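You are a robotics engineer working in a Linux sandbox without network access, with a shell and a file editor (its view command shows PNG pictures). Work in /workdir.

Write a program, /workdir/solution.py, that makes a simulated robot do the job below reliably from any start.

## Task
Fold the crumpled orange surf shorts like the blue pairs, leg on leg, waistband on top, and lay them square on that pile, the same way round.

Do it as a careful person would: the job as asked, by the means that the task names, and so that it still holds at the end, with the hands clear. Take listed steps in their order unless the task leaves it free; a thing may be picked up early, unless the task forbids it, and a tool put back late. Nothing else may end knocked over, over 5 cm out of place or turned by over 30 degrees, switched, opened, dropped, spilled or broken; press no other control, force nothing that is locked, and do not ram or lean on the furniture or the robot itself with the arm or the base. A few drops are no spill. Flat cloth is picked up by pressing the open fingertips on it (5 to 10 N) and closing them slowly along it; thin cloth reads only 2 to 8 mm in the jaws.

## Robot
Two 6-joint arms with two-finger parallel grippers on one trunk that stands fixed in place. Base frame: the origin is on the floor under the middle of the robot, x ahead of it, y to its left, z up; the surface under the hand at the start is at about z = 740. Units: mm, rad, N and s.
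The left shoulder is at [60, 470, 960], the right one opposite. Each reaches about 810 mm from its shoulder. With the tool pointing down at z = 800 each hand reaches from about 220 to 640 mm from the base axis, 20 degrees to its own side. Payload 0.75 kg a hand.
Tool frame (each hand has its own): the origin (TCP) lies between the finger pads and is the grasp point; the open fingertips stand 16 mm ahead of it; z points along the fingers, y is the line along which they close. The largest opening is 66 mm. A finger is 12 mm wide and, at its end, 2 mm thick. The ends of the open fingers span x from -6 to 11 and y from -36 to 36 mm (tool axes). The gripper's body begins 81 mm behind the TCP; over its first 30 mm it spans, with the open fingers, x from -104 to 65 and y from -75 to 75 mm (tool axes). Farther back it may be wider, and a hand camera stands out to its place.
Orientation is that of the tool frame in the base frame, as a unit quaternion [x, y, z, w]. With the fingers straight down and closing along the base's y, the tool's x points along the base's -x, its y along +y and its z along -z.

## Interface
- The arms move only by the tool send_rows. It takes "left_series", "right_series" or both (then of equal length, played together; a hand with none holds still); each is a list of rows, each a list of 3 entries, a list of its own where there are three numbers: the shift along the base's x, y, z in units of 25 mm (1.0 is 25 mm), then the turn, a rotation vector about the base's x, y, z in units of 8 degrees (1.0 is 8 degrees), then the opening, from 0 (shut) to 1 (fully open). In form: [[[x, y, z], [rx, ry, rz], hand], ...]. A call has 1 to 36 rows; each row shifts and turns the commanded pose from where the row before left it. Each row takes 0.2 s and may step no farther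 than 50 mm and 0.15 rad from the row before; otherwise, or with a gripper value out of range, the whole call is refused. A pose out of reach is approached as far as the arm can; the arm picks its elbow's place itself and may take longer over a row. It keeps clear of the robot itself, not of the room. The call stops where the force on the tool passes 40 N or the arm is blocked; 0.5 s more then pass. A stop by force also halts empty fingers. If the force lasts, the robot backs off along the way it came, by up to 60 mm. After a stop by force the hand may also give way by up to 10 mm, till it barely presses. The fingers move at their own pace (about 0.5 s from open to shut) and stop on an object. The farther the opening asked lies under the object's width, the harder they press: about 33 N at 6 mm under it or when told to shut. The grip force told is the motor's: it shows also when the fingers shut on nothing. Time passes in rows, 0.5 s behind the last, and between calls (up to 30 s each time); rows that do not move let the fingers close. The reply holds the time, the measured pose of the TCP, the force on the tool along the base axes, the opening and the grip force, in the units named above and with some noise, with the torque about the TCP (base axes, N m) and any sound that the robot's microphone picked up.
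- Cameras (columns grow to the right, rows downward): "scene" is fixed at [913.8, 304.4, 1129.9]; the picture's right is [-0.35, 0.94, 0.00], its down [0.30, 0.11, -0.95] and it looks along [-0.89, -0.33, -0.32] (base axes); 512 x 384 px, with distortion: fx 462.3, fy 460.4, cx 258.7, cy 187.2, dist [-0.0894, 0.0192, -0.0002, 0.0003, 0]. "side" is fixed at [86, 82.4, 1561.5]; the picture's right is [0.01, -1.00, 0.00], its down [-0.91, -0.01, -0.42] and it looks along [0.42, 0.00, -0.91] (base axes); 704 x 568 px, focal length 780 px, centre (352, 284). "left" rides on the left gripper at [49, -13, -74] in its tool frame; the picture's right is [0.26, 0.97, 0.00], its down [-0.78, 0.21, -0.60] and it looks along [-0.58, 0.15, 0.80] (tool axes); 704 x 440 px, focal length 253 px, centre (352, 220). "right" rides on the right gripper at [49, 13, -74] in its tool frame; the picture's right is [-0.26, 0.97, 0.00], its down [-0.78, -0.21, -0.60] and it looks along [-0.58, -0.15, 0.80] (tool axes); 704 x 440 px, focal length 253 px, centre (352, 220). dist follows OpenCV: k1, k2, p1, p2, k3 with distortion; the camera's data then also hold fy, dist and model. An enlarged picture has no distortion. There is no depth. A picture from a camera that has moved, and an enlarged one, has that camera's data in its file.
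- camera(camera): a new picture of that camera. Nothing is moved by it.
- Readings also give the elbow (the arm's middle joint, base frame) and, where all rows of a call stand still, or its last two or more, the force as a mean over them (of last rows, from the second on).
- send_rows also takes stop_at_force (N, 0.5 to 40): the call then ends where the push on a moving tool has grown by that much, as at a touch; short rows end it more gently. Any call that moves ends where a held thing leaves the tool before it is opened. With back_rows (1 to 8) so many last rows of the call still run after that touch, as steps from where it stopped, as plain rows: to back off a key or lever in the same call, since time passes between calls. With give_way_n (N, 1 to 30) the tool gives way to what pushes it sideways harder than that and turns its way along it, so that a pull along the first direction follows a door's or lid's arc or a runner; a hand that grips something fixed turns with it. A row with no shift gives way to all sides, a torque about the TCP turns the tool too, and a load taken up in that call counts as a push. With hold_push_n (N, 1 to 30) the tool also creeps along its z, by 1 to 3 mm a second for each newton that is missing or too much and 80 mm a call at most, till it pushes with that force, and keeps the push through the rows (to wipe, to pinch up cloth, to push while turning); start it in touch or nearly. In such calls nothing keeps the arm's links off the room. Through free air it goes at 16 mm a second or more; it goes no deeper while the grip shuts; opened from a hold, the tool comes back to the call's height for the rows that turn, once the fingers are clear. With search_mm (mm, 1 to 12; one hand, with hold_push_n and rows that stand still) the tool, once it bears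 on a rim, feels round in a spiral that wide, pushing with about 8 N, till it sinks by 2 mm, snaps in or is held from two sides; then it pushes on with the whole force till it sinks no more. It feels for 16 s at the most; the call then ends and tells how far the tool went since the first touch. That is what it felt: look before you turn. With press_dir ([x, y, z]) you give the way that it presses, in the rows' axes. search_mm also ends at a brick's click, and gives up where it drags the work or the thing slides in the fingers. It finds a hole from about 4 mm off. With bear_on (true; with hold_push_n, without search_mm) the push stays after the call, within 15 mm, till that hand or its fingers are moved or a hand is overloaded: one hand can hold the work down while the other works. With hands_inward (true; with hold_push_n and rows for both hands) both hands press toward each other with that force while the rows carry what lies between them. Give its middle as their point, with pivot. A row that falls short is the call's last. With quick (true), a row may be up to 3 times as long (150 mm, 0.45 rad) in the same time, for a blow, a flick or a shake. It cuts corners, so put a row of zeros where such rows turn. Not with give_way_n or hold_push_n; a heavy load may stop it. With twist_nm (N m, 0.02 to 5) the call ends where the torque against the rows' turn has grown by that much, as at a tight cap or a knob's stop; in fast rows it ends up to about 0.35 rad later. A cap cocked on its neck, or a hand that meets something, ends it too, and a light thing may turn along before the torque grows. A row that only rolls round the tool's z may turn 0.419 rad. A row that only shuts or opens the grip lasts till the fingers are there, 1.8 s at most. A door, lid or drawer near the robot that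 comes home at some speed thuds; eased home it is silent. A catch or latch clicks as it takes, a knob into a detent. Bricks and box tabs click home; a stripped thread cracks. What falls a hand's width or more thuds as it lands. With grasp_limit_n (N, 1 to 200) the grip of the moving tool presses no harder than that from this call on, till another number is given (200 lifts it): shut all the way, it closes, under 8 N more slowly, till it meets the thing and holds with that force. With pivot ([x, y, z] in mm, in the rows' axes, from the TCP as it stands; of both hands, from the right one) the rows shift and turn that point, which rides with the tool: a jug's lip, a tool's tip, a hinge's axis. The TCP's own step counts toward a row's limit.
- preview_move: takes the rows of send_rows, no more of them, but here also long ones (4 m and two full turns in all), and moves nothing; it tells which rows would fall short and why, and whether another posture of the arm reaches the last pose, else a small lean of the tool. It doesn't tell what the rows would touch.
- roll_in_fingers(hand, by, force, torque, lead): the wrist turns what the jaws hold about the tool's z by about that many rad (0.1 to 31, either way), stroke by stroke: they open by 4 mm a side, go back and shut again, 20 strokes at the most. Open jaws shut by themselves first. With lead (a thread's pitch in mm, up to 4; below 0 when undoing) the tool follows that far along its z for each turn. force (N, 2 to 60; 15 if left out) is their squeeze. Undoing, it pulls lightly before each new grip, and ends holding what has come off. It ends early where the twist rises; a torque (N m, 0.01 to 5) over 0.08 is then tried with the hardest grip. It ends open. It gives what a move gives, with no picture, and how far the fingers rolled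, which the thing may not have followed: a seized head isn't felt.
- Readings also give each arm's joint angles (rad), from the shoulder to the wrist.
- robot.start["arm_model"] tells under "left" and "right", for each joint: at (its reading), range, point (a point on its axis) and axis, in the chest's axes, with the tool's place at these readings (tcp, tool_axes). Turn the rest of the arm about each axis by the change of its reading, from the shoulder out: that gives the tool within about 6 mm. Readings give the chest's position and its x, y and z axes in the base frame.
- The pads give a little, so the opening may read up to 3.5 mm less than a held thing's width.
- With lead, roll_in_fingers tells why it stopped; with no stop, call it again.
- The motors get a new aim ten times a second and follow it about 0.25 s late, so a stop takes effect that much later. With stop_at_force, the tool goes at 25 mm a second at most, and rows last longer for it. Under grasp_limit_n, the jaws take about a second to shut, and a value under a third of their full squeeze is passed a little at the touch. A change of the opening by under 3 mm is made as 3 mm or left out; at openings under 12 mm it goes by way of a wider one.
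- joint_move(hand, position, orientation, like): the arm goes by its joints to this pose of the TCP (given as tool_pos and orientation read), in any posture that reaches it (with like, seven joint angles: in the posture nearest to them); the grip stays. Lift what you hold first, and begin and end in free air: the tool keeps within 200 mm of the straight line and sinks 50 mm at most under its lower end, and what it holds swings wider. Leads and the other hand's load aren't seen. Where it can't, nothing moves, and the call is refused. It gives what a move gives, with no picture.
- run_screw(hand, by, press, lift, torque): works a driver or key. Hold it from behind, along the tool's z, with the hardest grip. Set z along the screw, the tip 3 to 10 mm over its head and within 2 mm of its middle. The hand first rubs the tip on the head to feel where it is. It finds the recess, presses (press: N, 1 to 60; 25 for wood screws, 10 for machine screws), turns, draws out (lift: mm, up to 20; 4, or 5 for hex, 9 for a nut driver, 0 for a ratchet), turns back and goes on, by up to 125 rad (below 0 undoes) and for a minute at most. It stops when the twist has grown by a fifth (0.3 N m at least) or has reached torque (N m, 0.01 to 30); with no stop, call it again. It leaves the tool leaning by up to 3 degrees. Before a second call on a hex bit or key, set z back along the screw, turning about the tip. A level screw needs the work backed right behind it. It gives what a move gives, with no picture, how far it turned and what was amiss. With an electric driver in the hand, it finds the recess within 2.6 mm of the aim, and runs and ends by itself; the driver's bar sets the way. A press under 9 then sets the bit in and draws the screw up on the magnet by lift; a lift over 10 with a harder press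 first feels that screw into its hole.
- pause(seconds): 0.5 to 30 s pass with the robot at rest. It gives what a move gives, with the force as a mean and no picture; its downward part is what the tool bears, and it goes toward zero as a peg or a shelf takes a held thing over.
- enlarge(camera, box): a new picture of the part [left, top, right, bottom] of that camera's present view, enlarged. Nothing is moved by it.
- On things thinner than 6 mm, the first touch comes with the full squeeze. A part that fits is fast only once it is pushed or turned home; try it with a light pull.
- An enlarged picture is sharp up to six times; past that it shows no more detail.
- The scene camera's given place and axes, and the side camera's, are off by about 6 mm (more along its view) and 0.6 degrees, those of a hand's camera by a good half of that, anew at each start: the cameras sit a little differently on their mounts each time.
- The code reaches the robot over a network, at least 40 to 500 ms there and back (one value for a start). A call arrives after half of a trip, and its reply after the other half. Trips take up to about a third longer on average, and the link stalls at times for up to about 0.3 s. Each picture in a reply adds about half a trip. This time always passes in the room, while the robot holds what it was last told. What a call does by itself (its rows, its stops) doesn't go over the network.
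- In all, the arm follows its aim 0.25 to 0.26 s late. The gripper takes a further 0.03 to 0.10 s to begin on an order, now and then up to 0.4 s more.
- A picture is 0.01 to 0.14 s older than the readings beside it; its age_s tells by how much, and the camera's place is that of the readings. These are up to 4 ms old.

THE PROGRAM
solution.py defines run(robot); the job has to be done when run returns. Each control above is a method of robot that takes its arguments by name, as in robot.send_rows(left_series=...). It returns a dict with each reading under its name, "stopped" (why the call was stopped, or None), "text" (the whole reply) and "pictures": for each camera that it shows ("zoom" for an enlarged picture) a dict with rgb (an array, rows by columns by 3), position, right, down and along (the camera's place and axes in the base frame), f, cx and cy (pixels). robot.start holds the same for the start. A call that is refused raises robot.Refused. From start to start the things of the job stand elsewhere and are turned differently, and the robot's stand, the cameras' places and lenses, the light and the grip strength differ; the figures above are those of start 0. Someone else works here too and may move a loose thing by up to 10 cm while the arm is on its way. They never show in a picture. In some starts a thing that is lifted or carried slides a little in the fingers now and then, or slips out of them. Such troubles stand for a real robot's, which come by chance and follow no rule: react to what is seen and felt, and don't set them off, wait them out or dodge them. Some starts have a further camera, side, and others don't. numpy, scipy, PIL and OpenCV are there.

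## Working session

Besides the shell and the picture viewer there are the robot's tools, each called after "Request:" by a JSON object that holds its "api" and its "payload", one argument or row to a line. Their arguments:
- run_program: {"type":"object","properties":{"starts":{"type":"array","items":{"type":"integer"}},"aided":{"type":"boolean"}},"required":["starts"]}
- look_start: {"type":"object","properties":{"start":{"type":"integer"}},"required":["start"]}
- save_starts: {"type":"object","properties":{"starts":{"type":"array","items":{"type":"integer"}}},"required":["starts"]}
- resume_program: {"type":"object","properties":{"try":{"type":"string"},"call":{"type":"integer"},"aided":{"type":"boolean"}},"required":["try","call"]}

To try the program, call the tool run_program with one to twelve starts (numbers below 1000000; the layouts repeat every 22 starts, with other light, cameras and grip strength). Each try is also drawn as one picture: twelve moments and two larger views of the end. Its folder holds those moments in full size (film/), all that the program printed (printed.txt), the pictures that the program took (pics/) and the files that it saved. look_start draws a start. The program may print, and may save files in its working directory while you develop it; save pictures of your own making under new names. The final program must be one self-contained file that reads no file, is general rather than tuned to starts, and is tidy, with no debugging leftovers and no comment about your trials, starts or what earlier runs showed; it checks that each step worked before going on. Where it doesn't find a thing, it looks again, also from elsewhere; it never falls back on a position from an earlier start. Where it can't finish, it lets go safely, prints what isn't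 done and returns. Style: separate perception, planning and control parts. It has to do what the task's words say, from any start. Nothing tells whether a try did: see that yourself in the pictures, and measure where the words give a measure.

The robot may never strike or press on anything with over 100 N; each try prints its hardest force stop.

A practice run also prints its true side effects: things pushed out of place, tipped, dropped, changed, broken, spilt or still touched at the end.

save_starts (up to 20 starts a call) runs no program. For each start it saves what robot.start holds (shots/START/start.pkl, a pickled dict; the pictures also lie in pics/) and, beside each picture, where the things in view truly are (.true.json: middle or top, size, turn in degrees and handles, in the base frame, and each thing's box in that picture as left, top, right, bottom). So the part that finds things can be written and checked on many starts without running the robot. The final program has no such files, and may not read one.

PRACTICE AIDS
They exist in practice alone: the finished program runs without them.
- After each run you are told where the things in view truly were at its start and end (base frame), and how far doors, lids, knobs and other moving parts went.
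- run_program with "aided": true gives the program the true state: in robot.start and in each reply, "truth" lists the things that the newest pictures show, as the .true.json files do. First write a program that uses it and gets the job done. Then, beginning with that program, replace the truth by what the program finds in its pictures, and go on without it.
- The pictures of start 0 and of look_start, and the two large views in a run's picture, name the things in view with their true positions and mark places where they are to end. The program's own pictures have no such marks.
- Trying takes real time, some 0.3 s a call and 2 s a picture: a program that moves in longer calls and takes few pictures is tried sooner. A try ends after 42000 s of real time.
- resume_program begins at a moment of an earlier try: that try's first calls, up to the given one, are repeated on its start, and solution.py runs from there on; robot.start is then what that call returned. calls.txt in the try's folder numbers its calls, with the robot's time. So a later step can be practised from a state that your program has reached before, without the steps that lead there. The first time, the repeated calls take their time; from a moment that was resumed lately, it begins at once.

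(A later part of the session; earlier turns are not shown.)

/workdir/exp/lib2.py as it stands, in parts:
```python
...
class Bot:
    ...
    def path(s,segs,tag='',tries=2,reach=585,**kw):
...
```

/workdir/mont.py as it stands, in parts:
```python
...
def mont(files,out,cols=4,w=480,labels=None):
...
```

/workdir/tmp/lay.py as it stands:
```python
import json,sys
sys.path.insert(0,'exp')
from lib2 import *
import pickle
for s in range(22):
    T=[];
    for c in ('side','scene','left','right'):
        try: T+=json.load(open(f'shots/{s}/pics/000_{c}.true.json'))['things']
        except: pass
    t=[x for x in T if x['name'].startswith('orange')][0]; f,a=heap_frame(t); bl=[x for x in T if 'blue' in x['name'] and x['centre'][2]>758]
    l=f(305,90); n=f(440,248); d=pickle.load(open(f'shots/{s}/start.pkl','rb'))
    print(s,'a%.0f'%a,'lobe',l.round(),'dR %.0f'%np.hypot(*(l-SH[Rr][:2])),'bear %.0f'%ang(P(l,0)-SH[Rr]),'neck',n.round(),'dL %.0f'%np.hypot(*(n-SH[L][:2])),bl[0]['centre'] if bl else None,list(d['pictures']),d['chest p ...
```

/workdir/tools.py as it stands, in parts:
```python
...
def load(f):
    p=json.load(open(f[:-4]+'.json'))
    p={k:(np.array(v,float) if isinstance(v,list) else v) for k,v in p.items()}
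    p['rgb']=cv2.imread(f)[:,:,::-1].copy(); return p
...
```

```bash
cd /workdir && cat tools.py pk.py rs.py lg2.py dry4.py endv.py mont.py; ls runs runs/* | head -80; python tmp/lay.py
```

```text
import numpy as np, cv2, json, glob, pickle
from mont import mont
np.set_printoptions(suppress=True,precision=1,linewidth=200)
def load(f):
    p=json.load(open(f[:-4]+'.json'))
    p={k:(np.array(v,float) if isinstance(v,list) else v) for k,v in p.items()}
    p['rgb']=cv2.imread(f)[:,:,::-1].copy(); return p
def proj(p,P):
    d=np.asarray(P,float)-p['position']; z=d@p['along']; z=np.where(z>1,z,np.nan); x=d@p['right']/z; y=d@p['down']/z
    if 'dist' in p:
        k=p['dist']; r=x*x+y*y; s=1+k[0]*r+k[1]*r*r; x,y=x*s,y*s
    return np.stack([p['cx']+p['f']*x,p['cy']+p.get('fy',p['f'])*y],-1)
def rect(p,z=742,x=(150,950),y=(-750,750),s=1.0,grid=True):
    X,Y=np.meshgrid(np.arange(x[1],x[0],-s),np.arange(y[1],y[0],-s),indexing='ij')
    uv=np.nan_to_num(proj(p,np.stack([X,Y,np.full_like(X,z)],-1)),nan=-10).astype(np.float32)
    im=cv2.remap(p['rgb'],uv[...,0]-.5,uv[...,1]-.5,cv2.INTER_CUBIC)[:,:,::-1].copy()
    if grid: im=drawgrid(im,x,y,s)
    return im
def drawgrid(im,x,y,s):
    for gx in range(int(np.ceil(x[0]/100))*100,x[1],100):
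        for gy in range(int(np.ceil(y[0]/100))*100,y[1],100):
            cv2.drawMarker(im,(int((y[1]-gy)/s),int((x[1]-gx)/s)),(255,255,255),cv2.MARKER_CROSS,5)
        cv2.putText(im,str(gx),(2,int((x[1]-gx)/s)+4),0,.4,(255,255,0),1)
    for gy in range(int(np.ceil(y[0]/100))*100,y[1],100): cv2.putText(im,str(gy),(int((y[1]-gy)/s)-12,im.shape[0]-4),0,.4,(255,255,0),1)
    return im
def ray(p,u,v):
    d=p['along']+p['right']*(u-p['cx'])/p['f']+p['down']*(v-p['cy'])/p.get('fy',p['f']); return d/np.linalg.norm(d)
def tri(*obs):
    A=np.zeros((3,3));b=np.zeros(3)
    for p,u,v in obs:
        d=ray(p,u,v); M=np.eye(3)-np.outer(d,d); A+=M; b+=M@p['position']
    x=np.linalg.solve(A,b); return x,[round(float(np.linalg.norm(np.cross(x-p['position'],ray(p,u,v)))),1) for p,u,v in obs]
"""pk.py RUN cols starts: the views from over the pile after the lay, rectified"""
import sys
from tools import *
ims=[];labs=[]
for s in sys.argv[3:]:
    s,*sel=s.split(':'); R=f'runs/{sys.argv[1]}_start{s}'
    F=[f for f in sorted(glob.glob(R+'/pics/*right.png')) if json.load(open(f[:-4]+'.json'))['position'][2]>1150 and int(f[-13:-10])>25]
    for f in ([F[int(i)] for i in sel[0].split(',')] if sel else F):
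        ims.append(rect(load(f),785,(210,650),(-640,-130),1.3)); labs.append(s+' '+f[-13:-10])
mont(ims,'tmp/a2.png',int(sys.argv[2]),ims[0].shape[1],labs)
"""rs.py RUN cols start[:i,j]... : rectified side pictures with the true corners"""
import sys
from tools import *
run=sys.argv[1]; cols=int(sys.argv[2]); ims=[];labs=[]
x,y,sc=(180,720),(-330,480),1.7
for a in sys.argv[3:]:
    s,*sel=a.split(':'); R=f'runs/{run}_start{s}'; F=sorted(glob.glob(R+'/pics/*side.png'))[1:]
    T=[d for d in map(json.loads,open(R+'/log.jsonl')) if d['tag']=='cam side']
    for i in ([int(k) for k in sel[0].split(',')] if sel else range(len(F))):
        if i>=len(F): continue
        im=rect(load(F[i]),748,x,y,sc)
        for t in T[i].get('truth',[]):
            if t['name'].startswith('orange'):
                for nm,p in zip(['O0','O1','W2','W3','N'],t['own_corners']+[t['neck']]):
                    u=(int((y[1]-p[1])/sc),int((x[1]-p[0])/sc)); cv2.circle(im,u,3,(255,255,0),1); cv2.putText(im,nm,(u[0]+4,u[1]),0,.35,(255,255,0),1)
        ims.append(im); labs.append(s+' '+F[i][-12:-9])
mont(ims,'tmp/m1.png',cols,ims[0].shape[1],labs)
"""lg2.py RUN start from to"""
import sys,json,numpy as np
from scipy.spatial.transform import Rotation as Rot
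def tip(d,h): return np.array(d[h+'_tool_pos'])+16*Rot.from_quat(d[h+'_orientation']).as_matrix()[:,2]
I=lambda v:' '.join('%.0f'%x for x in v)
last=None
for l in open(f'runs/{sys.argv[1]}_start{sys.argv[2]}/log.jsonl'):
    d=json.loads(l); i=d['call']
    if not int(sys.argv[3])<=i<=int(sys.argv[4]): continue
    s=f"{i} {d['tag']} {d.get('time','')}"; show=False
    if 'left_tool_pos' in d and 'aim' in d:
        show=True
        for h in('left','right'): s+=f" | {I(tip(d,h))} aim {I(d['aim'][h][:6])} o{d[h+'_opening']} F {I(d[h+'_force'])}"
    t=[x for x in d.get('truth',[]) if x['name'].startswith('orange')]
    if t and t[0]['own_corners']+[t[0]['neck']]!=last: t=t[0]; last=t['own_corners']+[t['neck']]; show=True; s+=' || '+', '.join(n+' '+I(p) for n,p in zip(['O0','O1','W2','W3','N'],last))+' top %.0f'%t['top_z']
    if show: print(s)
"""dry run of solution.py against a kinematic stub that draws flat outlines"""
import sys,pickle,json,numpy as np,os,importlib.util,cv2,time
from scipy.spatial.transform import Rotation as Rot
sys.path.insert(0,'/workdir/exp'); import lib2
AX=np.array([[0.2565,0.9666,0.0],[-0.775,0.2062,-0.5974],[-0.5776,0.1525,0.8021]])
HEAP=[(455,264,768),(442,266,765),(415,270,768),(385,222,750),(330,175,745),(355,140,745),(305,135,750),(290,103,752),(300,88,750),(290,72,752),(300,60,750),(385,-10,760),(470,0,750),(572,-22,745),(604,78,742),(500,200,750)]
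PILE=[(-139,158),(139,158),(139,-27),(61,-60),(61,-158),(-139,-110)]
class Stub:
    class Refused(Exception): pass
    def __init__(s,i):
        s.start=pickle.load(open(f'/workdir/shots/{i}/start.pkl','rb')); T=s.start['truth']=[t for c in ('side','scene','right') for t in json.load(open(f'/workdir/shots/{i}/pics/000_{c}.true.json'))['things']]; s.s=dict(s.start); s.s.pop('arm_model')
        s.t=[t for t in T if t['name'].startswith('orange')][0]; f,a=lib2.heap_frame(s.t); s.cloth=np.array([[*f(x,y),z] for x,y,z in HEAP])
        b=[t for t in T if 'blue' in t['name'] and t['centre'][2]>758] or [dict(name='blue',centre=[436,-410,764],yaw=-89)]; T+=b; s.pile=np.array([[x+b[0]['centre'][0],y+b[0]['centre'][1],768] for x,y in PILE]); s.k=0
        s.fing={h:(np.asarray(s.start['pictures'][h]['rgb']).max(2)<70)&(np.arange(440)[:,None]>135) for h in('left','right')}; s.n=0
    def send_rows(s,**k):
        s.s=dict(s.s); n=0; s.n+=1; was=s.s['left_opening']
        for h in('left','right'):
            J=[]
            for r in k.get(h+'_series',[]):
                m=3 if k.get('quick') else 1
                assert np.linalg.norm(r[0])*25<=50*m and np.radians(np.linalg.norm(r[1])*8)<=.15*m and 0<=r[2]<=1
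                p=np.array(s.s[h+'_tool_pos'])+np.array(r[0])*25; s.s[h+'_tool_pos']=p.tolist(); R=Rot.from_rotvec(np.radians(r[1])*8)*Rot.from_quat(s.s[h+'_orientation'])
                s.s[h+'_orientation']=R.as_quat().tolist(); s.s[h+'_opening']=max(5,r[2]*66); w,j=lib2.joints(h,p,R.as_matrix()); J.append([w,*j])
            n=max(n,len(J)); J=np.array(J)
            if len(J) and (J[:,0].max()>598.5 or np.abs(np.diff(J[:,1],prepend=J[0,1])).max()>(45 if k.get('quick') else 25) or J[:,2].max()>120 or J[:,2].min()<8 or np.abs(J[:,3]).max()>165): print('\n  PLAN',s.n,h,'reach %.0f'%J[:,0].max(),'q4',J[:,1].round(),'q5',J[:,2].min().round(),J[:,2].max().round(),'q6',J[:,3].min().round(),J[:,3].max().round())
        assert n<=36
        if was<6 and s.s['left_opening']>6:
            s.k+=1; x,y,_=s.s['left_tool_pos']
            if y>100 and s.k==1: y-=5; s.cloth=np.array([(x-28,y,750),(x+160,y,750),(x+240,y-200,750),(x+245,y-440,750),(x-28,y-430,750)]); s.t=dict(s.t,own_corners=[[0,0,0]]*4,neck=[x,y,750])
            else: s.cloth=s.pile*[1,1,0]+[-15,20,782]; c=s.cloth.tolist(); s.t=dict(s.t,own_corners=[c[4],c[4],c[2],c[2]],neck=c[1])
        s.s['time']=round(s.s['time']+n*.2+.7,1); return s.s
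    def enlarge(s,**k): return {}
    def camera(s,camera):
        s.s['time']+=.3
        if camera not in('left','right'): return dict(truth=[s.t])
        R=Rot.from_quat(s.s[camera+'_orientation']).as_matrix(); m=np.array([1,1 if camera=='left' else -1,1]); A=AX*m*np.array([[m[1]],[1],[1]])@R.T; c=np.array(s.s[camera+'_tool_pos'])+R@(np.array([48.8,-12.8,-73.6])*m)
        im=np.full((440,704,3),(165,125,85),np.uint8)
        for V,col in((s.pile,(40,80,170)),(s.cloth,(200,85,40))):
            X=np.concatenate([np.linspace(a,b,30) for a,b in zip(V,np.roll(V,-1,0))]); d=(X-c)@A.T; u=d[:,:2]/np.maximum(d[:,2:],5)*252.9+[351.5,219.5]; cv2.fillPoly(im,[np.round(u).astype(np.int32)],col)
        im[s.fing[camera]]=30
        if os.environ.get('SAVE'): cv2.imwrite(f'dry_{s.n}_{camera}.png',im[:,:,::-1])
        return dict(truth=[s.t],pictures={camera:dict(rgb=im,position=c,right=A[0],down=A[1],along=A[2],f=252.9,cx=352,cy=220)})
sp=importlib.util.spec_from_file_location('sol','/workdir/solution.py'); m=importlib.util.module_from_spec(sp); sys.modules['sol']=m; sp.loader.exec_module(m)
os.chdir('/workdir/tmp')
m.find_band_corner=lambda v,g,t,r:g
def feel(s,p): s.move((3,p)); s.move((3,p.moved([0,0,-25]))); m.NOTE['touch']=[740]; return 740
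m.Arms.feel_table=feel
for i in sys.argv[1:]:
    print('\n== start',i); t=time.process_time(); m.run(Stub(int(i))); print('cpu %.1f'%(time.process_time()-t))
"""endv.py RUN starts: last right-hand picture, rectified on the pile, and last scene picture"""
import sys
from tools import *
ims=[];labs=[]
for s in sys.argv[2:]:
    R=f'runs/{sys.argv[1]}_start{s}'
    f=sorted(glob.glob(R+'/pics/*right.png'))[-1]; ims.append(rect(load(f),780,(220,680),(-640,-40),1.27)); labs.append(s)
    f=sorted(glob.glob(R+'/film/*.png'))[-1]; ims.append(cv2.resize(cv2.imread(f)[:,53:-53],ims[-1].shape[1::-1])); labs.append(s)
mont(ims,'tmp/a2.png',4,ims[0].shape[1],labs)
import sys,cv2,numpy as np
def mont(files,out,cols=4,w=480,labels=None):
    ims=[]
    for i,f in enumerate(files):
        im=cv2.imread(f) if isinstance(f,str) else f
        if im is None: im=np.zeros((100,100,3),np.uint8)
        im=cv2.resize(im,(w,int(im.shape[0]*w/im.shape[1])),interpolation=cv2.INTER_AREA)
        lab=labels[i] if labels else (f if isinstance(f,str) else str(i))
        cv2.putText(im,str(lab)[-40:],(4,14),0,0.45,(0,0,0),3);cv2.putText(im,str(lab)[-40:],(4,14),0,0.45,(255,255,255),1)
        ims.append(im)
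    h=max(i.shape[0] for i in ims)
    rows=(len(ims)+cols-1)//cols
    o=np.zeros((rows*h,cols*w,3),np.uint8)
    for i,im in enumerate(ims): o[i//cols*h:i//cols*h+im.shape[0],i%cols*w:i%cols*w+w]=im
    cv2.imwrite(out,o)
if __name__=='__main__':
    mont(sys.argv[4:],sys.argv[1],int(sys.argv[2]),int(sys.argv[3]))
runs:
002_start1
004_start0
005_start0
006_start0
006_start16
006_start21
006_start7
007_start0
007_start11
007_start12
007_start13
007_start14
007_start15
007_start16
007_start17
007_start19
007_start21
007_start3
007_start7
008_start0
008_start11
008_start12
008_start13
008_start14
008_start15
008_start16
008_start17
008_start19
008_start21
008_start3
008_start7
009_start0
009_start11
009_start12
009_start13
009_start14
009_start15
009_start16
009_start17
009_start19
009_start21
009_start3
009_start7
010_start0
010_start11
010_start12
010_start13
010_start14
010_start15
010_start16
010_start17
010_start19
010_start21
010_start3
010_start7
011_start0
011_start11
011_start12
011_start13
011_start14
011_start15
011_start16
011_start17
011_start19
011_start21
011_start3
011_start7
012_start7
013_start0
013_start12
013_start13
013_start14
013_start16
013_start19
013_start2
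013_start20
013_start21
013_start4
013_start7
0 a0 lobe [305.  90.] dR 611 bear 66 neck [440. 248.] dL 440 [436.0, -410.0, 764.0] ['scene', 'right', 'left', 'side'] [0.2, 0.1, 960.0]
1 a-18 lobe [329.  86.] dR 618 bear 64 neck [505. 196.] dL 523 None ['scene', 'right', 'left', 'side'] [-0.2, -0.1, 960.0]
2 a-26 lobe [326. 148.] dR 673 bear 67 neck [516. 231.] dL 515 [436.0, -410.0, 764.0] ['scene', 'right', 'left', 'side'] [0.1, 0.2, 959.9]
3 a-16 lobe [332.  73.] dR 608 bear 63 neck [506. 188.] dL 528 [436.0, -360.0, 764.0] ['scene', 'right', 'left', 'side'] [0.0, -0.1, 959.9]
4 a-28 lobe [376.  96.] dR 648 bear 61 neck [569. 173.] dL 589 [436.0, -410.0, 764.0] ['scene', 'right', 'left', 'side'] [-0.0, -0.1, 960.1]
5 a-6 lobe [340. -12.] dR 537 bear 59 neck [491. 131.] dL 549 [436.0, -410.0, 764.0] ['scene', 'right', 'left', 'side'] [-0.1, -0.1, 960.2]
6 a0 lobe [309.   6.] dR 537 bear 62 neck [444. 164.] dL 491 None ['scene', 'right', 'left', 'side'] [0.2, -0.2, 960.2]
7 a-2 lobe [349. -10.] dR 543 bear 58 neck [489. 143.] dL 540 [436.0, -410.0, 764.0] ['scene', 'right', 'left', 'side'] [0.1, 0.0, 960.1]
8 a-14 lobe [309.  96.] dR 619 bear 66 neck [479. 216.] dL 490 [436.0, -410.0, 764.0] ['scene', 'right', 'left', 'side'] [0.1, 0.1, 960.0]
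9 a6 lobe [344. 112.] dR 648 bear 64 neck [461. 284.] dL 442 [436.0, -310.0, 764.0] ['scene', 'right', 'left', 'side'] [0.1, -0.0, 960.1]
10 a-13 lobe [322.  23.] dR 558 bear 62 neck [488. 147.] dL 536 None ['scene', 'right', 'left', 'side'] [-0.1, 0.1, 960.1]
11 a-18 lobe [327.  76.] dR 608 bear 64 neck [505. 183.] dL 529 [436.0, -410.0, 764.0] ['scene', 'right', 'left', 'side'] [0.1, -0.1, 960.1]
12 a-9 lobe [349.  -6.] dR 547 bear 58 neck [508. 128.] dL 564 [436.0, -410.0, 764.0] ['scene', 'right', 'left', 'side'] [-0.1, 0.2, 960.1]
13 a-23 lobe [358. 160.] dR 697 bear 65 neck [545. 251.] dL 532 [486.0, -360.0, 764.0] ['scene', 'right', 'left', 'side'] [-0.2, 0.0, 959.9]
14 a-18 lobe [307. 145.] dR 663 bear 68 neck [484. 254.] dL 476 None ['scene', 'right', 'left', 'side'] [-0.0, -0.1, 960.0]
15 a-5 lobe [325.  51.] dR 585 bear 63 neck [473. 197.] dL 496 [436.0, -410.0, 764.0] ['scene', 'right', 'left', 'side'] [0.1, 0.1, 960.0]
16 a7 lobe [322.  45.] dR 578 bear 63 neck [437. 218.] dL 454 [436.0, -410.0, 764.0] ['scene', 'right', 'left', 'side'] [0.0, 0.1, 959.8]
17 a-7 lobe [296. 111.] dR 627 bear 68 neck [449. 252.] dL 446 [436.0, -310.0, 764.0] ['scene', 'right', 'left', 'side'] [-0.1, -0.2, 959.9]
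18 a-12 lobe [335.  20.] dR 562 bear 61 neck [500. 146.] dL 546 [436.0, -410.0, 764.0] ['scene', 'right', 'left', 'side'] [0.0, -0.0, 960.0]
19 a4 lobe [317. 157.] dR 678 bear 68 neck [440. 324.] dL 407 [436.0, -310.0, 764.0] ['scene', 'right', 'left', 'side'] [0.2, 0.0, 959.8]
20 a-19 lobe [310. 221.] dR 735 bear 70 neck [489. 327.] dL 452 [436.0, -310.0, 764.0] ['scene', 'right', 'left', 'side'] [-0.0, 0.1, 959.8]
21 a-24 lobe [343. 107.] dR 642 bear 64 neck [530. 197.] dL 543 [436.0, -360.0, 764.0] ['scene', 'right', 'left', 'side'] [-0.1, -0.1, 960.1]
```

View /workdir/start0/pics/000_side.png

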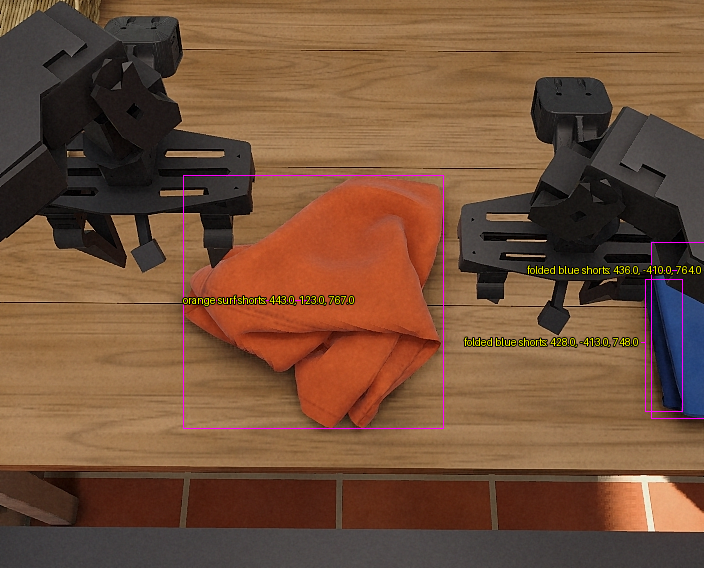

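```bash
cd /workdir && ls runs | grep 018 | tr '\n' ' '; python rs.py 018 4 0 7 10 11 5 6 17 3 ; python pk.py 018 4 0 7 10 11
```

```text
018_start0 018_start10 018_start11 018_start12 018_start15 018_start17 018_start18 018_start3 018_start5 018_start6 018_start7 018_start8 
```

View /workdir/tmp/m1.png

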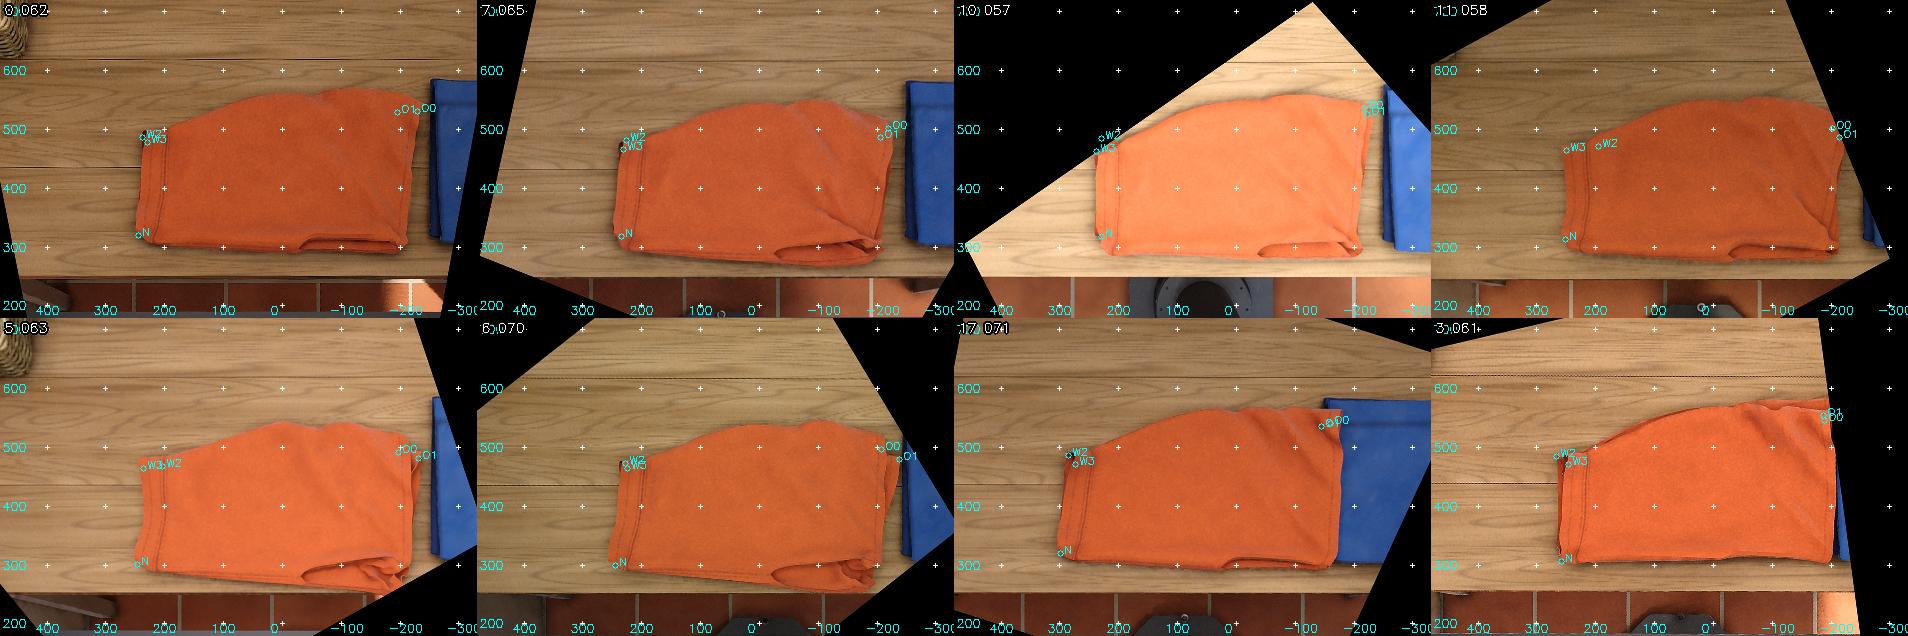

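View /workdir/tmp/a2.png

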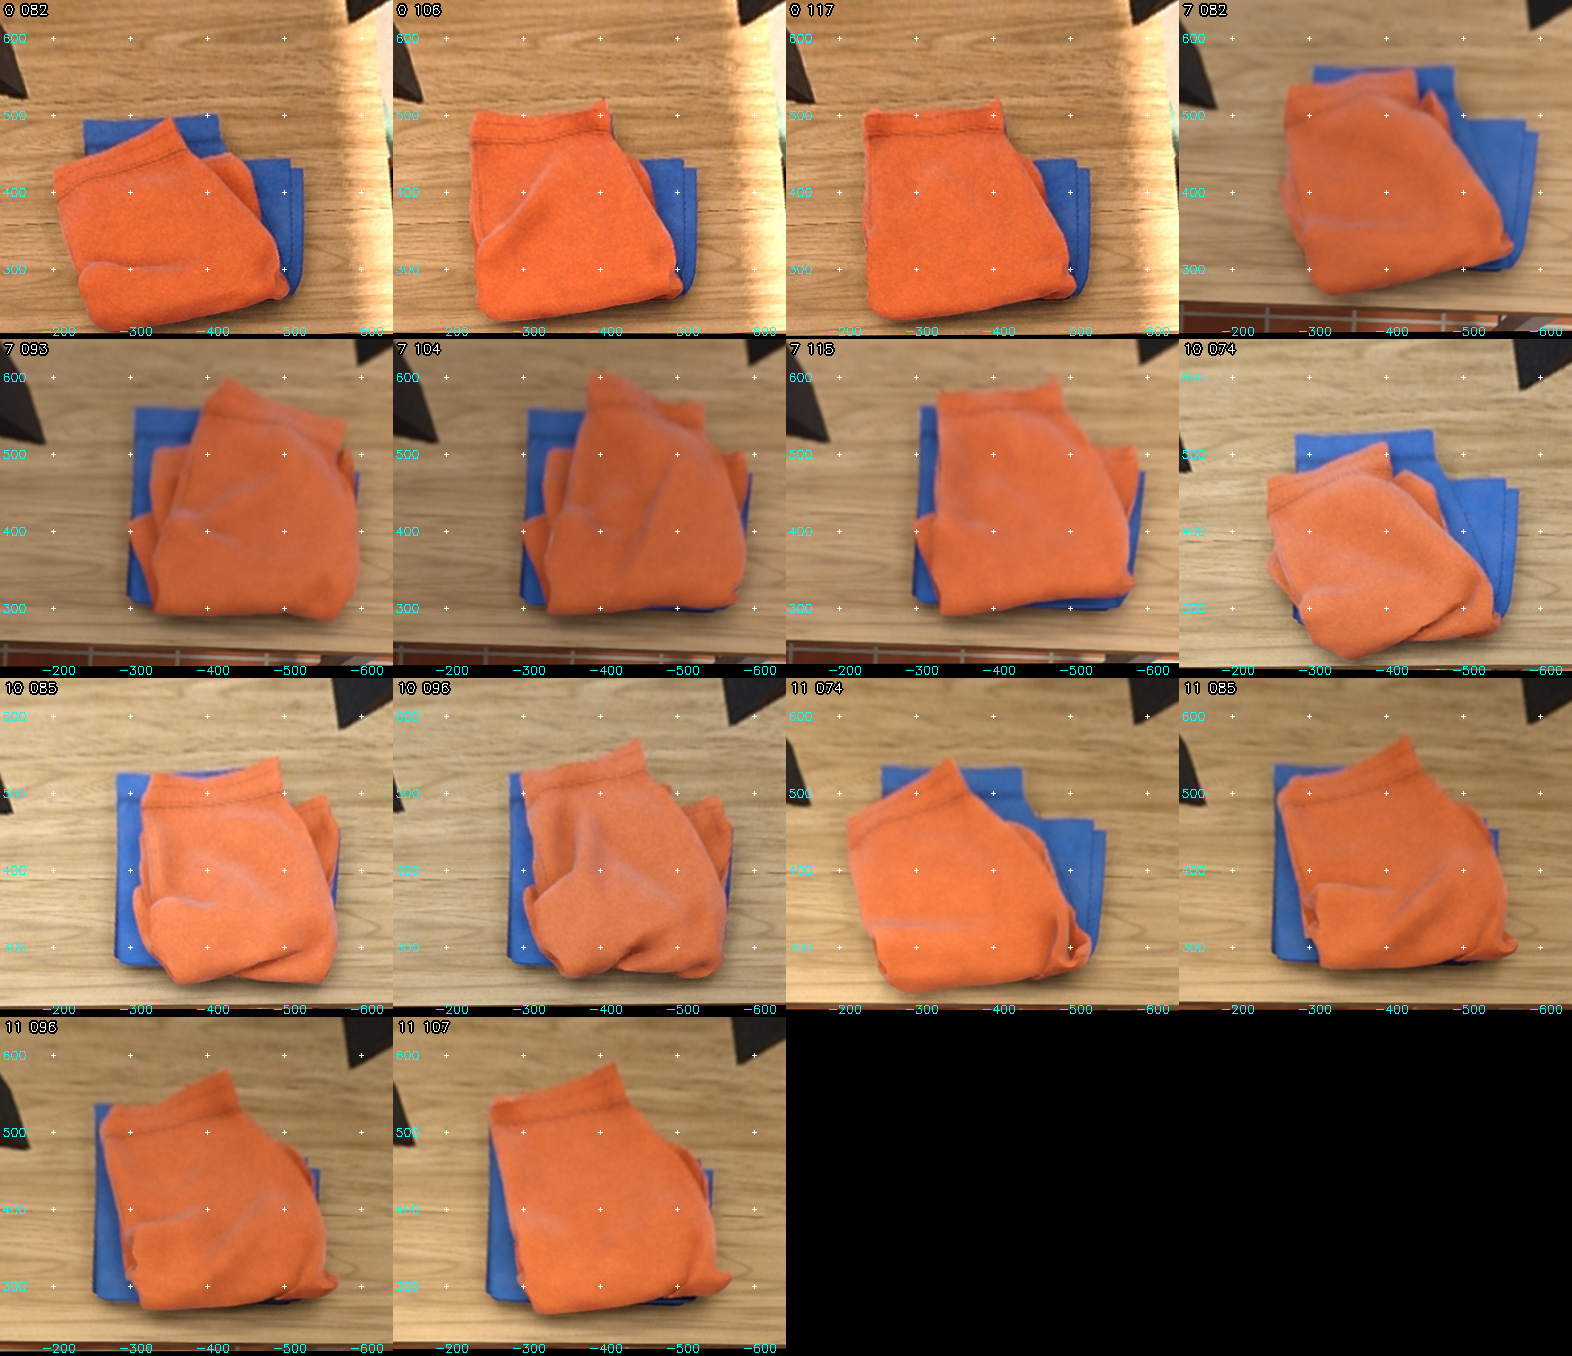

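```bash
cd /workdir && ls runs/018_start0 runs/018_start0/film; ls runs/018_start0/pics | grep scene; for s in 0 7 10 11; do python lg2.py 018 $s 0 400 | grep -n "cam scene" | cut -c1-260; done; python - <<'E'
from tools import *
ims=[]
for s in (0,7,10,11):
    f=sorted(glob.glob(f'runs/018_start{s}/pics/*scene.png'))[-1]; ims.append(cv2.resize(cv2.imread(f)[60:340,0:300],None,fx=1.6,fy=1.6,interpolation=cv2.INTER_CUBIC))
mont(ims,'tmp/a2.png',4,480,['0','7','10','11'])
E
```

```text
runs/018_start0:
calls.txt
film
film.png
log.jsonl
pics
printed.txt
solution.py

runs/018_start0/film:
00_0s.png
01_11s.png
02_22s.png
03_32s.png
04_45s.png
05_59s.png
06_66s.png
07_73s.png
08_86s.png
09_96s.png
10_107s.png
11_118s.png
000_scene.json
000_scene.png
077_scene.json
077_scene.png
39:65 cam scene  || O0 495 -385 870, O1 567 -388 838, W2 595 -268 782, W3 650 -270 820, N 642 -102 826 top 1055
40:65 cam scene  || O0 514 -381 855, O1 578 -345 801, W2 588 -279 812, W3 635 -270 815, N 635 -113 830 top 1052
35:57 cam scene  || O0 499 -374 878, O1 562 -343 807, W2 578 -273 803, W3 630 -264 807, N 626 -110 825 top 1057
38:60 cam scene  || O0 522 -389 890, O1 546 -374 841, W2 595 -280 793, W3 632 -261 798, N 617 -107 811 top 1052
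```

View /workdir/tmp/a2.png

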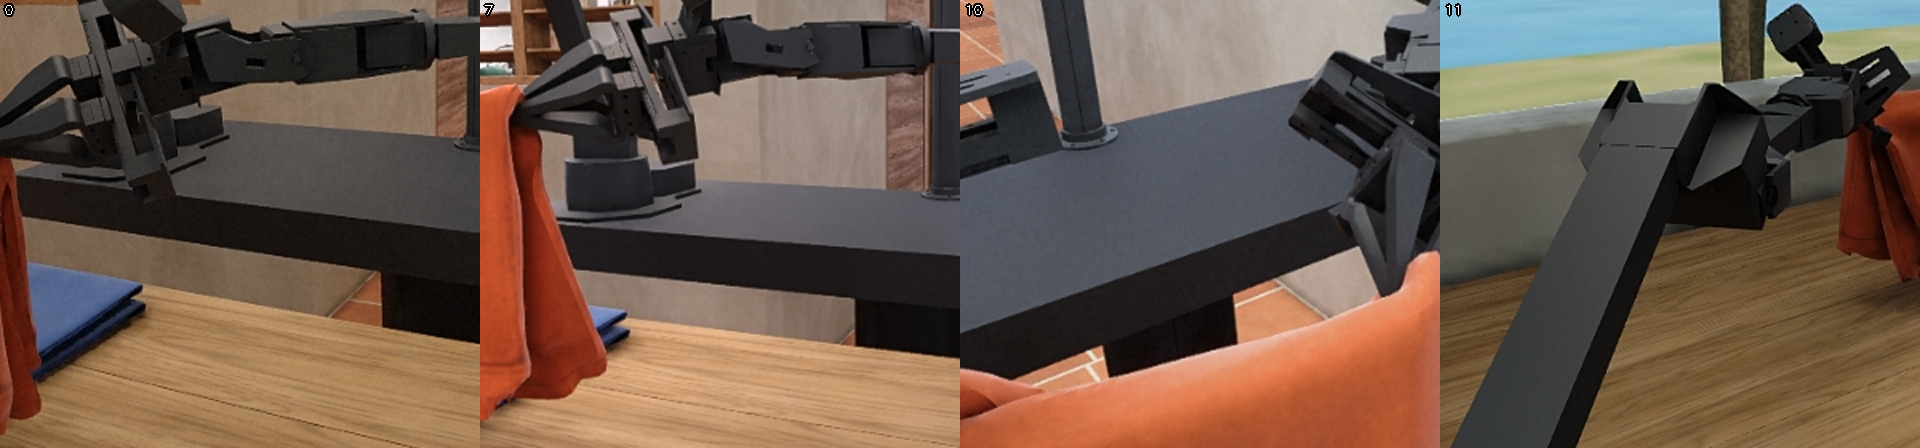

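```bash
cd /workdir && cat > tmp/tr.py <<'E'
import numpy as np
def sim(path,a=90,b0=36.5,L=218):
    out=[]
    for p,q in zip(path,path[1:]):
        p,q=np.array(p,float),np.array(q,float); n=int(np.linalg.norm(q-p)); g=np.degrees(np.arctan2((q-p)[1],-(q-p)[0]))
        for i in range(n): a-=np.degrees(np.sin(np.radians(a+b0-g))/L)
        out.append(round(a))
    return out
for P in ([(258,-16),(330,60),(370,150),(350,215),(280,235),(12,220)],
          [(258,-16),(300,100),(300,220),(240,290),(150,290),(12,220)],
          [(258,-16),(270,120),(220,230),(130,260),(12,220)],
          [(258,-16),(340,100),(350,220),(290,290),(180,290),(12,220)],
          [(258,-16),(258,200),(220,320),(140,340),(12,220)]):
    print(P,sim(P),sim(P,b0=45,L=250),sim(P,b0=30,L=200))
E
python tmp/tr.py; python - <<'E'
import json,glob
S={}
for i in range(22):
    for f in glob.glob(f'/workdir/shots/{i}/pics/*.true.json'):
        for t in json.load(open(f))['things']:
            if 'shorts' not in t['name']: S.setdefault(t['name'],set()).add((tuple(t.get('centre',t.get('top',[]))),tuple(t.get('size',[]))))
for k,v in S.items(): print(k,sorted(v)[:6])
E
cat runs/018_start0/printed.txt; tail -3 runs/018_start0/calls.txt
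```

```text
[(258, -16), (330, 60), (370, 150), (350, 215), (280, 235), (12, 220)] [93, 87, 75, 56, -4] [89, 83, 71, 55, -2] [95, 91, 78, 58, -3]
[(258, -16), (300, 100), (300, 220), (240, 290), (150, 290), (12, 220)] [83, 71, 53, 30, -8] [80, 67, 50, 30, -5] [85, 74, 56, 31, -9]
[(258, -16), (270, 120), (220, 230), (130, 260), (12, 220)] [76, 57, 35, 4] [74, 55, 35, 7] [78, 59, 36, 4]
[(258, -16), (340, 100), (350, 220), (290, 290), (180, 290), (12, 220)] [89, 77, 57, 29, -14] [86, 72, 55, 30, -10] [93, 80, 60, 30, -14]
[(258, -16), (258, 200), (220, 320), (140, 340), (12, 220)] [67, 54, 34, -10] [65, 51, 33, -6] [70, 58, 37, -12]
shallow washing basket [((770.0, 550.0, 775.0), (230.0, 300.0, 70.0))]
variant 0; pile err -1 1 , -2 -0 cam 6; heap turn err 0 wide 3 4 , 4 3 close 1 3 , 3 -13 lean 5 -6; touch 761.5 753.8 746.6 738.9 738.4; nose -4 7 , -0 -1; lag 8 -3 7 dt 6; | d 14 (-1 1 1) 3.8 shut 44.8 [3.8, 4.6]; held 52.2 [3.5, 4.2]; dO 35 dW 12; top err 9 CH 297 562 14; CH 291.0 583.0; shut 66.2 [8.2, 3.4]; hang 72.4 [3.4, 3.2]; dist 210/240; down 76.2 [3.4, 3.2]; c 38 -4 h 38 236; 
seen -39 262 -33 283 | O0 68 207, O1 179 217, W2 244 114, W3 237 131, N 187 -39 top 826 t 81.7; no O; 
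  W 234 99 grip 3.7 3.5 seen -26 287 -5 285 | O0 69 207, O1 179 217, W2 257 170, W3 262 186, N 249 12 top 820 t 105.2; 
  N 258 37 grip 7.4 7.5 seen -25 290 -6 285 | O0 69 207, O1 179 217, W2 259 171, W3 265 187, N 259 11 top 819 t 117.7; 96 115.7 s send_rows
97 117.7 s send_rows
98 117.9 s camera
```

```bash
cd /workdir && for s in 3 18; do tail -c 900 runs/018_start$s/printed.txt | head -c 600; echo; python lg2.py 018 $s 0 400 | tail -7 | cut -c1-200; ls runs/018_start$s/pics/*.png | tail -8 | xargs -n1 basename | tr '\n' ' '; done; python - <<'E'
from tools import *
ims=[];L=[]
for s in (3,18):
    for f in sorted(glob.glob(f'runs/018_start{s}/pics/*.png'))[-4:]: ims.append(f); L.append(f'{s} '+f[-13:-4])
mont(ims,'tmp/a2.png',4,400,L)
E
```

```text
14 (-0 1 -0) 3.9 shut 39.2 [3.9, 6.7]; held 46.4 [3.6, 1.7]; dO 23 dW 23; top err 11 CH 310 569 30; CH 300.0 593.0; Traceback (most recent call last):
  File "<frozen runpy>", line 203, in _run_module_as_main
  File "<frozen runpy>", line 88, in _run_code
  File "solution.py", line 733, in run
    job.lay(job.take_across(rim)); job.packet(); job.correct()
            ~~~~~~~~~~~~~~~^^^^^
  File "solution.py", line 691, in take_across
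    a.pinch(G); SAY('shut'); return NOTE['H'][0] -
51 move 49.4 | 249 397 1199 aim 250 400 1200 -25 17 -34 o65.5 F -2 -0 -2 | 329 -331 980 aim 330 -330 980 60 0 0 o65.8 F 0 0 -2
54 move 52.2 | 322 58 826 aim 322 52 826 90 0 -0 o46.2 F -3 6 1 | 530 -7 819 aim 536 -1 826 71 42 20 o65.8 F -4 -3 2
57 move 53.6 | 315 47 772 aim 314 40 773 90 0 -0 o46.2 F -2 5 1 | 550 12 768 aim 556 19 773 66 48 19 o65.8 F -5 -4 3
60 move 55.5 | 312 55 828 aim 311 52 826 90 0 -0 o46.2 F 0 -1 2 | 572 5 820 aim 578 12 826 42 52 -0 o65.8 F -4 -4 2
63 move 57.4 | 314 48 773 aim 314 40 773 90 0 -0 o46.2 F -2 5 2 | 555 17 769 aim 559 24 773 62 46 14 o65.8 F -6 -4 2
66 move 59.2 | 311 48 772 aim 311 40 773 90 0 -0 o46.2 F -2 5 1 | 584 24 766 aim 587 31 773 43 52 0 o65.8 F -6 -6 2 || O0 545 -189 778, O1 555 -187 757, W2 484 266 749, W3 471 248 780, N 306 260 770 t
69 move 60.9 | 311 48 772 aim 312 40 773 90 0 -0 o46.2 F -2 5 1 | 561 19 768 aim 565 26 773 57 47 11 o65.8 F -5 -5 2 || O0 545 -189 778, O1 555 -187 757, W2 484 266 749, W3 471 247 781, N 306 260 770 
067_left.png 068_right.png 070_left.png 071_right.png 074_left.png 075_right.png 077_left.png 078_right.png -3 -2 lean 0 -0; touch 760.1 752.5 743.7 734.8 734.5; nose -12 -2 , 1 -6; lag -1 -5 -1 dt 14; | d 20 (-4 0 -1) 4.7 shut 61.3 [4.7, 6.2]; held 68.6 [4.3, 3.9]; dO 31 dW 21; top err 3 CH 275 552 33; Traceback (most recent call last):
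  File "<frozen runpy>", line 203, in _run_module_as_main
  File "<frozen runpy>", line 88, in _run_code
  File "solution.py", line 733, in run
    job.lay(job.take_across(rim)); job.packet(); job.correct()
            ~~~~~~~~~~~~~~~^^^^^
  File "solution
57 move 68.6 | 301 233 772 aim 304 245 760 -45 31 -33 o4.3 F 2 -12 1 | 302 -183 767 aim 304 -200 760 85 0 0 o3.9 F 3 14 -2 || O0 493 -193 747, O1 484 -221 744, W2 473 225 758, W3 472 240 779, N 328 24
58 move 70.4 | 304 303 841 aim 304 305 840 -45 31 -33 o23.4 F 2 -1 -3 | 298 -205 845 aim 304 -200 850 85 0 0 o39.8 F -0 0 -3 || O0 489 -191 746, O1 478 -220 746, W2 479 228 748, W3 478 249 769, N 316 
59 move 72.2 | 251 397 1201 aim 250 400 1200 -25 17 -34 o65.9 F -2 -1 -4 | 326 -330 977 aim 330 -330 980 60 0 0 o65.9 F -0 1 -3
62 move 76.5 | 288 61 825 aim 287 55 826 90 0 -0 o44.9 F -3 6 0 | 518 -9 820 aim 523 -5 826 80 40 26 o65.9 F -5 -4 2
65 move 79.0 | 283 52 773 aim 282 43 773 90 0 -0 o44.9 F -2 6 0 | 541 15 767 aim 544 22 773 71 43 20 o65.9 F -6 -5 2
68 move 81.6 | 280 51 773 aim 279 43 773 90 0 -0 o44.9 F -2 3 -1 | 559 19 766 aim 563 28 773 58 49 11 o65.9 F -5 -4 4
71 move 84.3 | 279 50 775 aim 279 43 773 90 0 -0 o44.9 F -2 6 2 | 593 26 764 aim 597 34 773 43 52 -0 o65.9 F -6 -6 2
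075_left.png 076_right.png 078_left.png 079_right.png 082_left.png 083_right.png 085_left.png 086_right.png 
```

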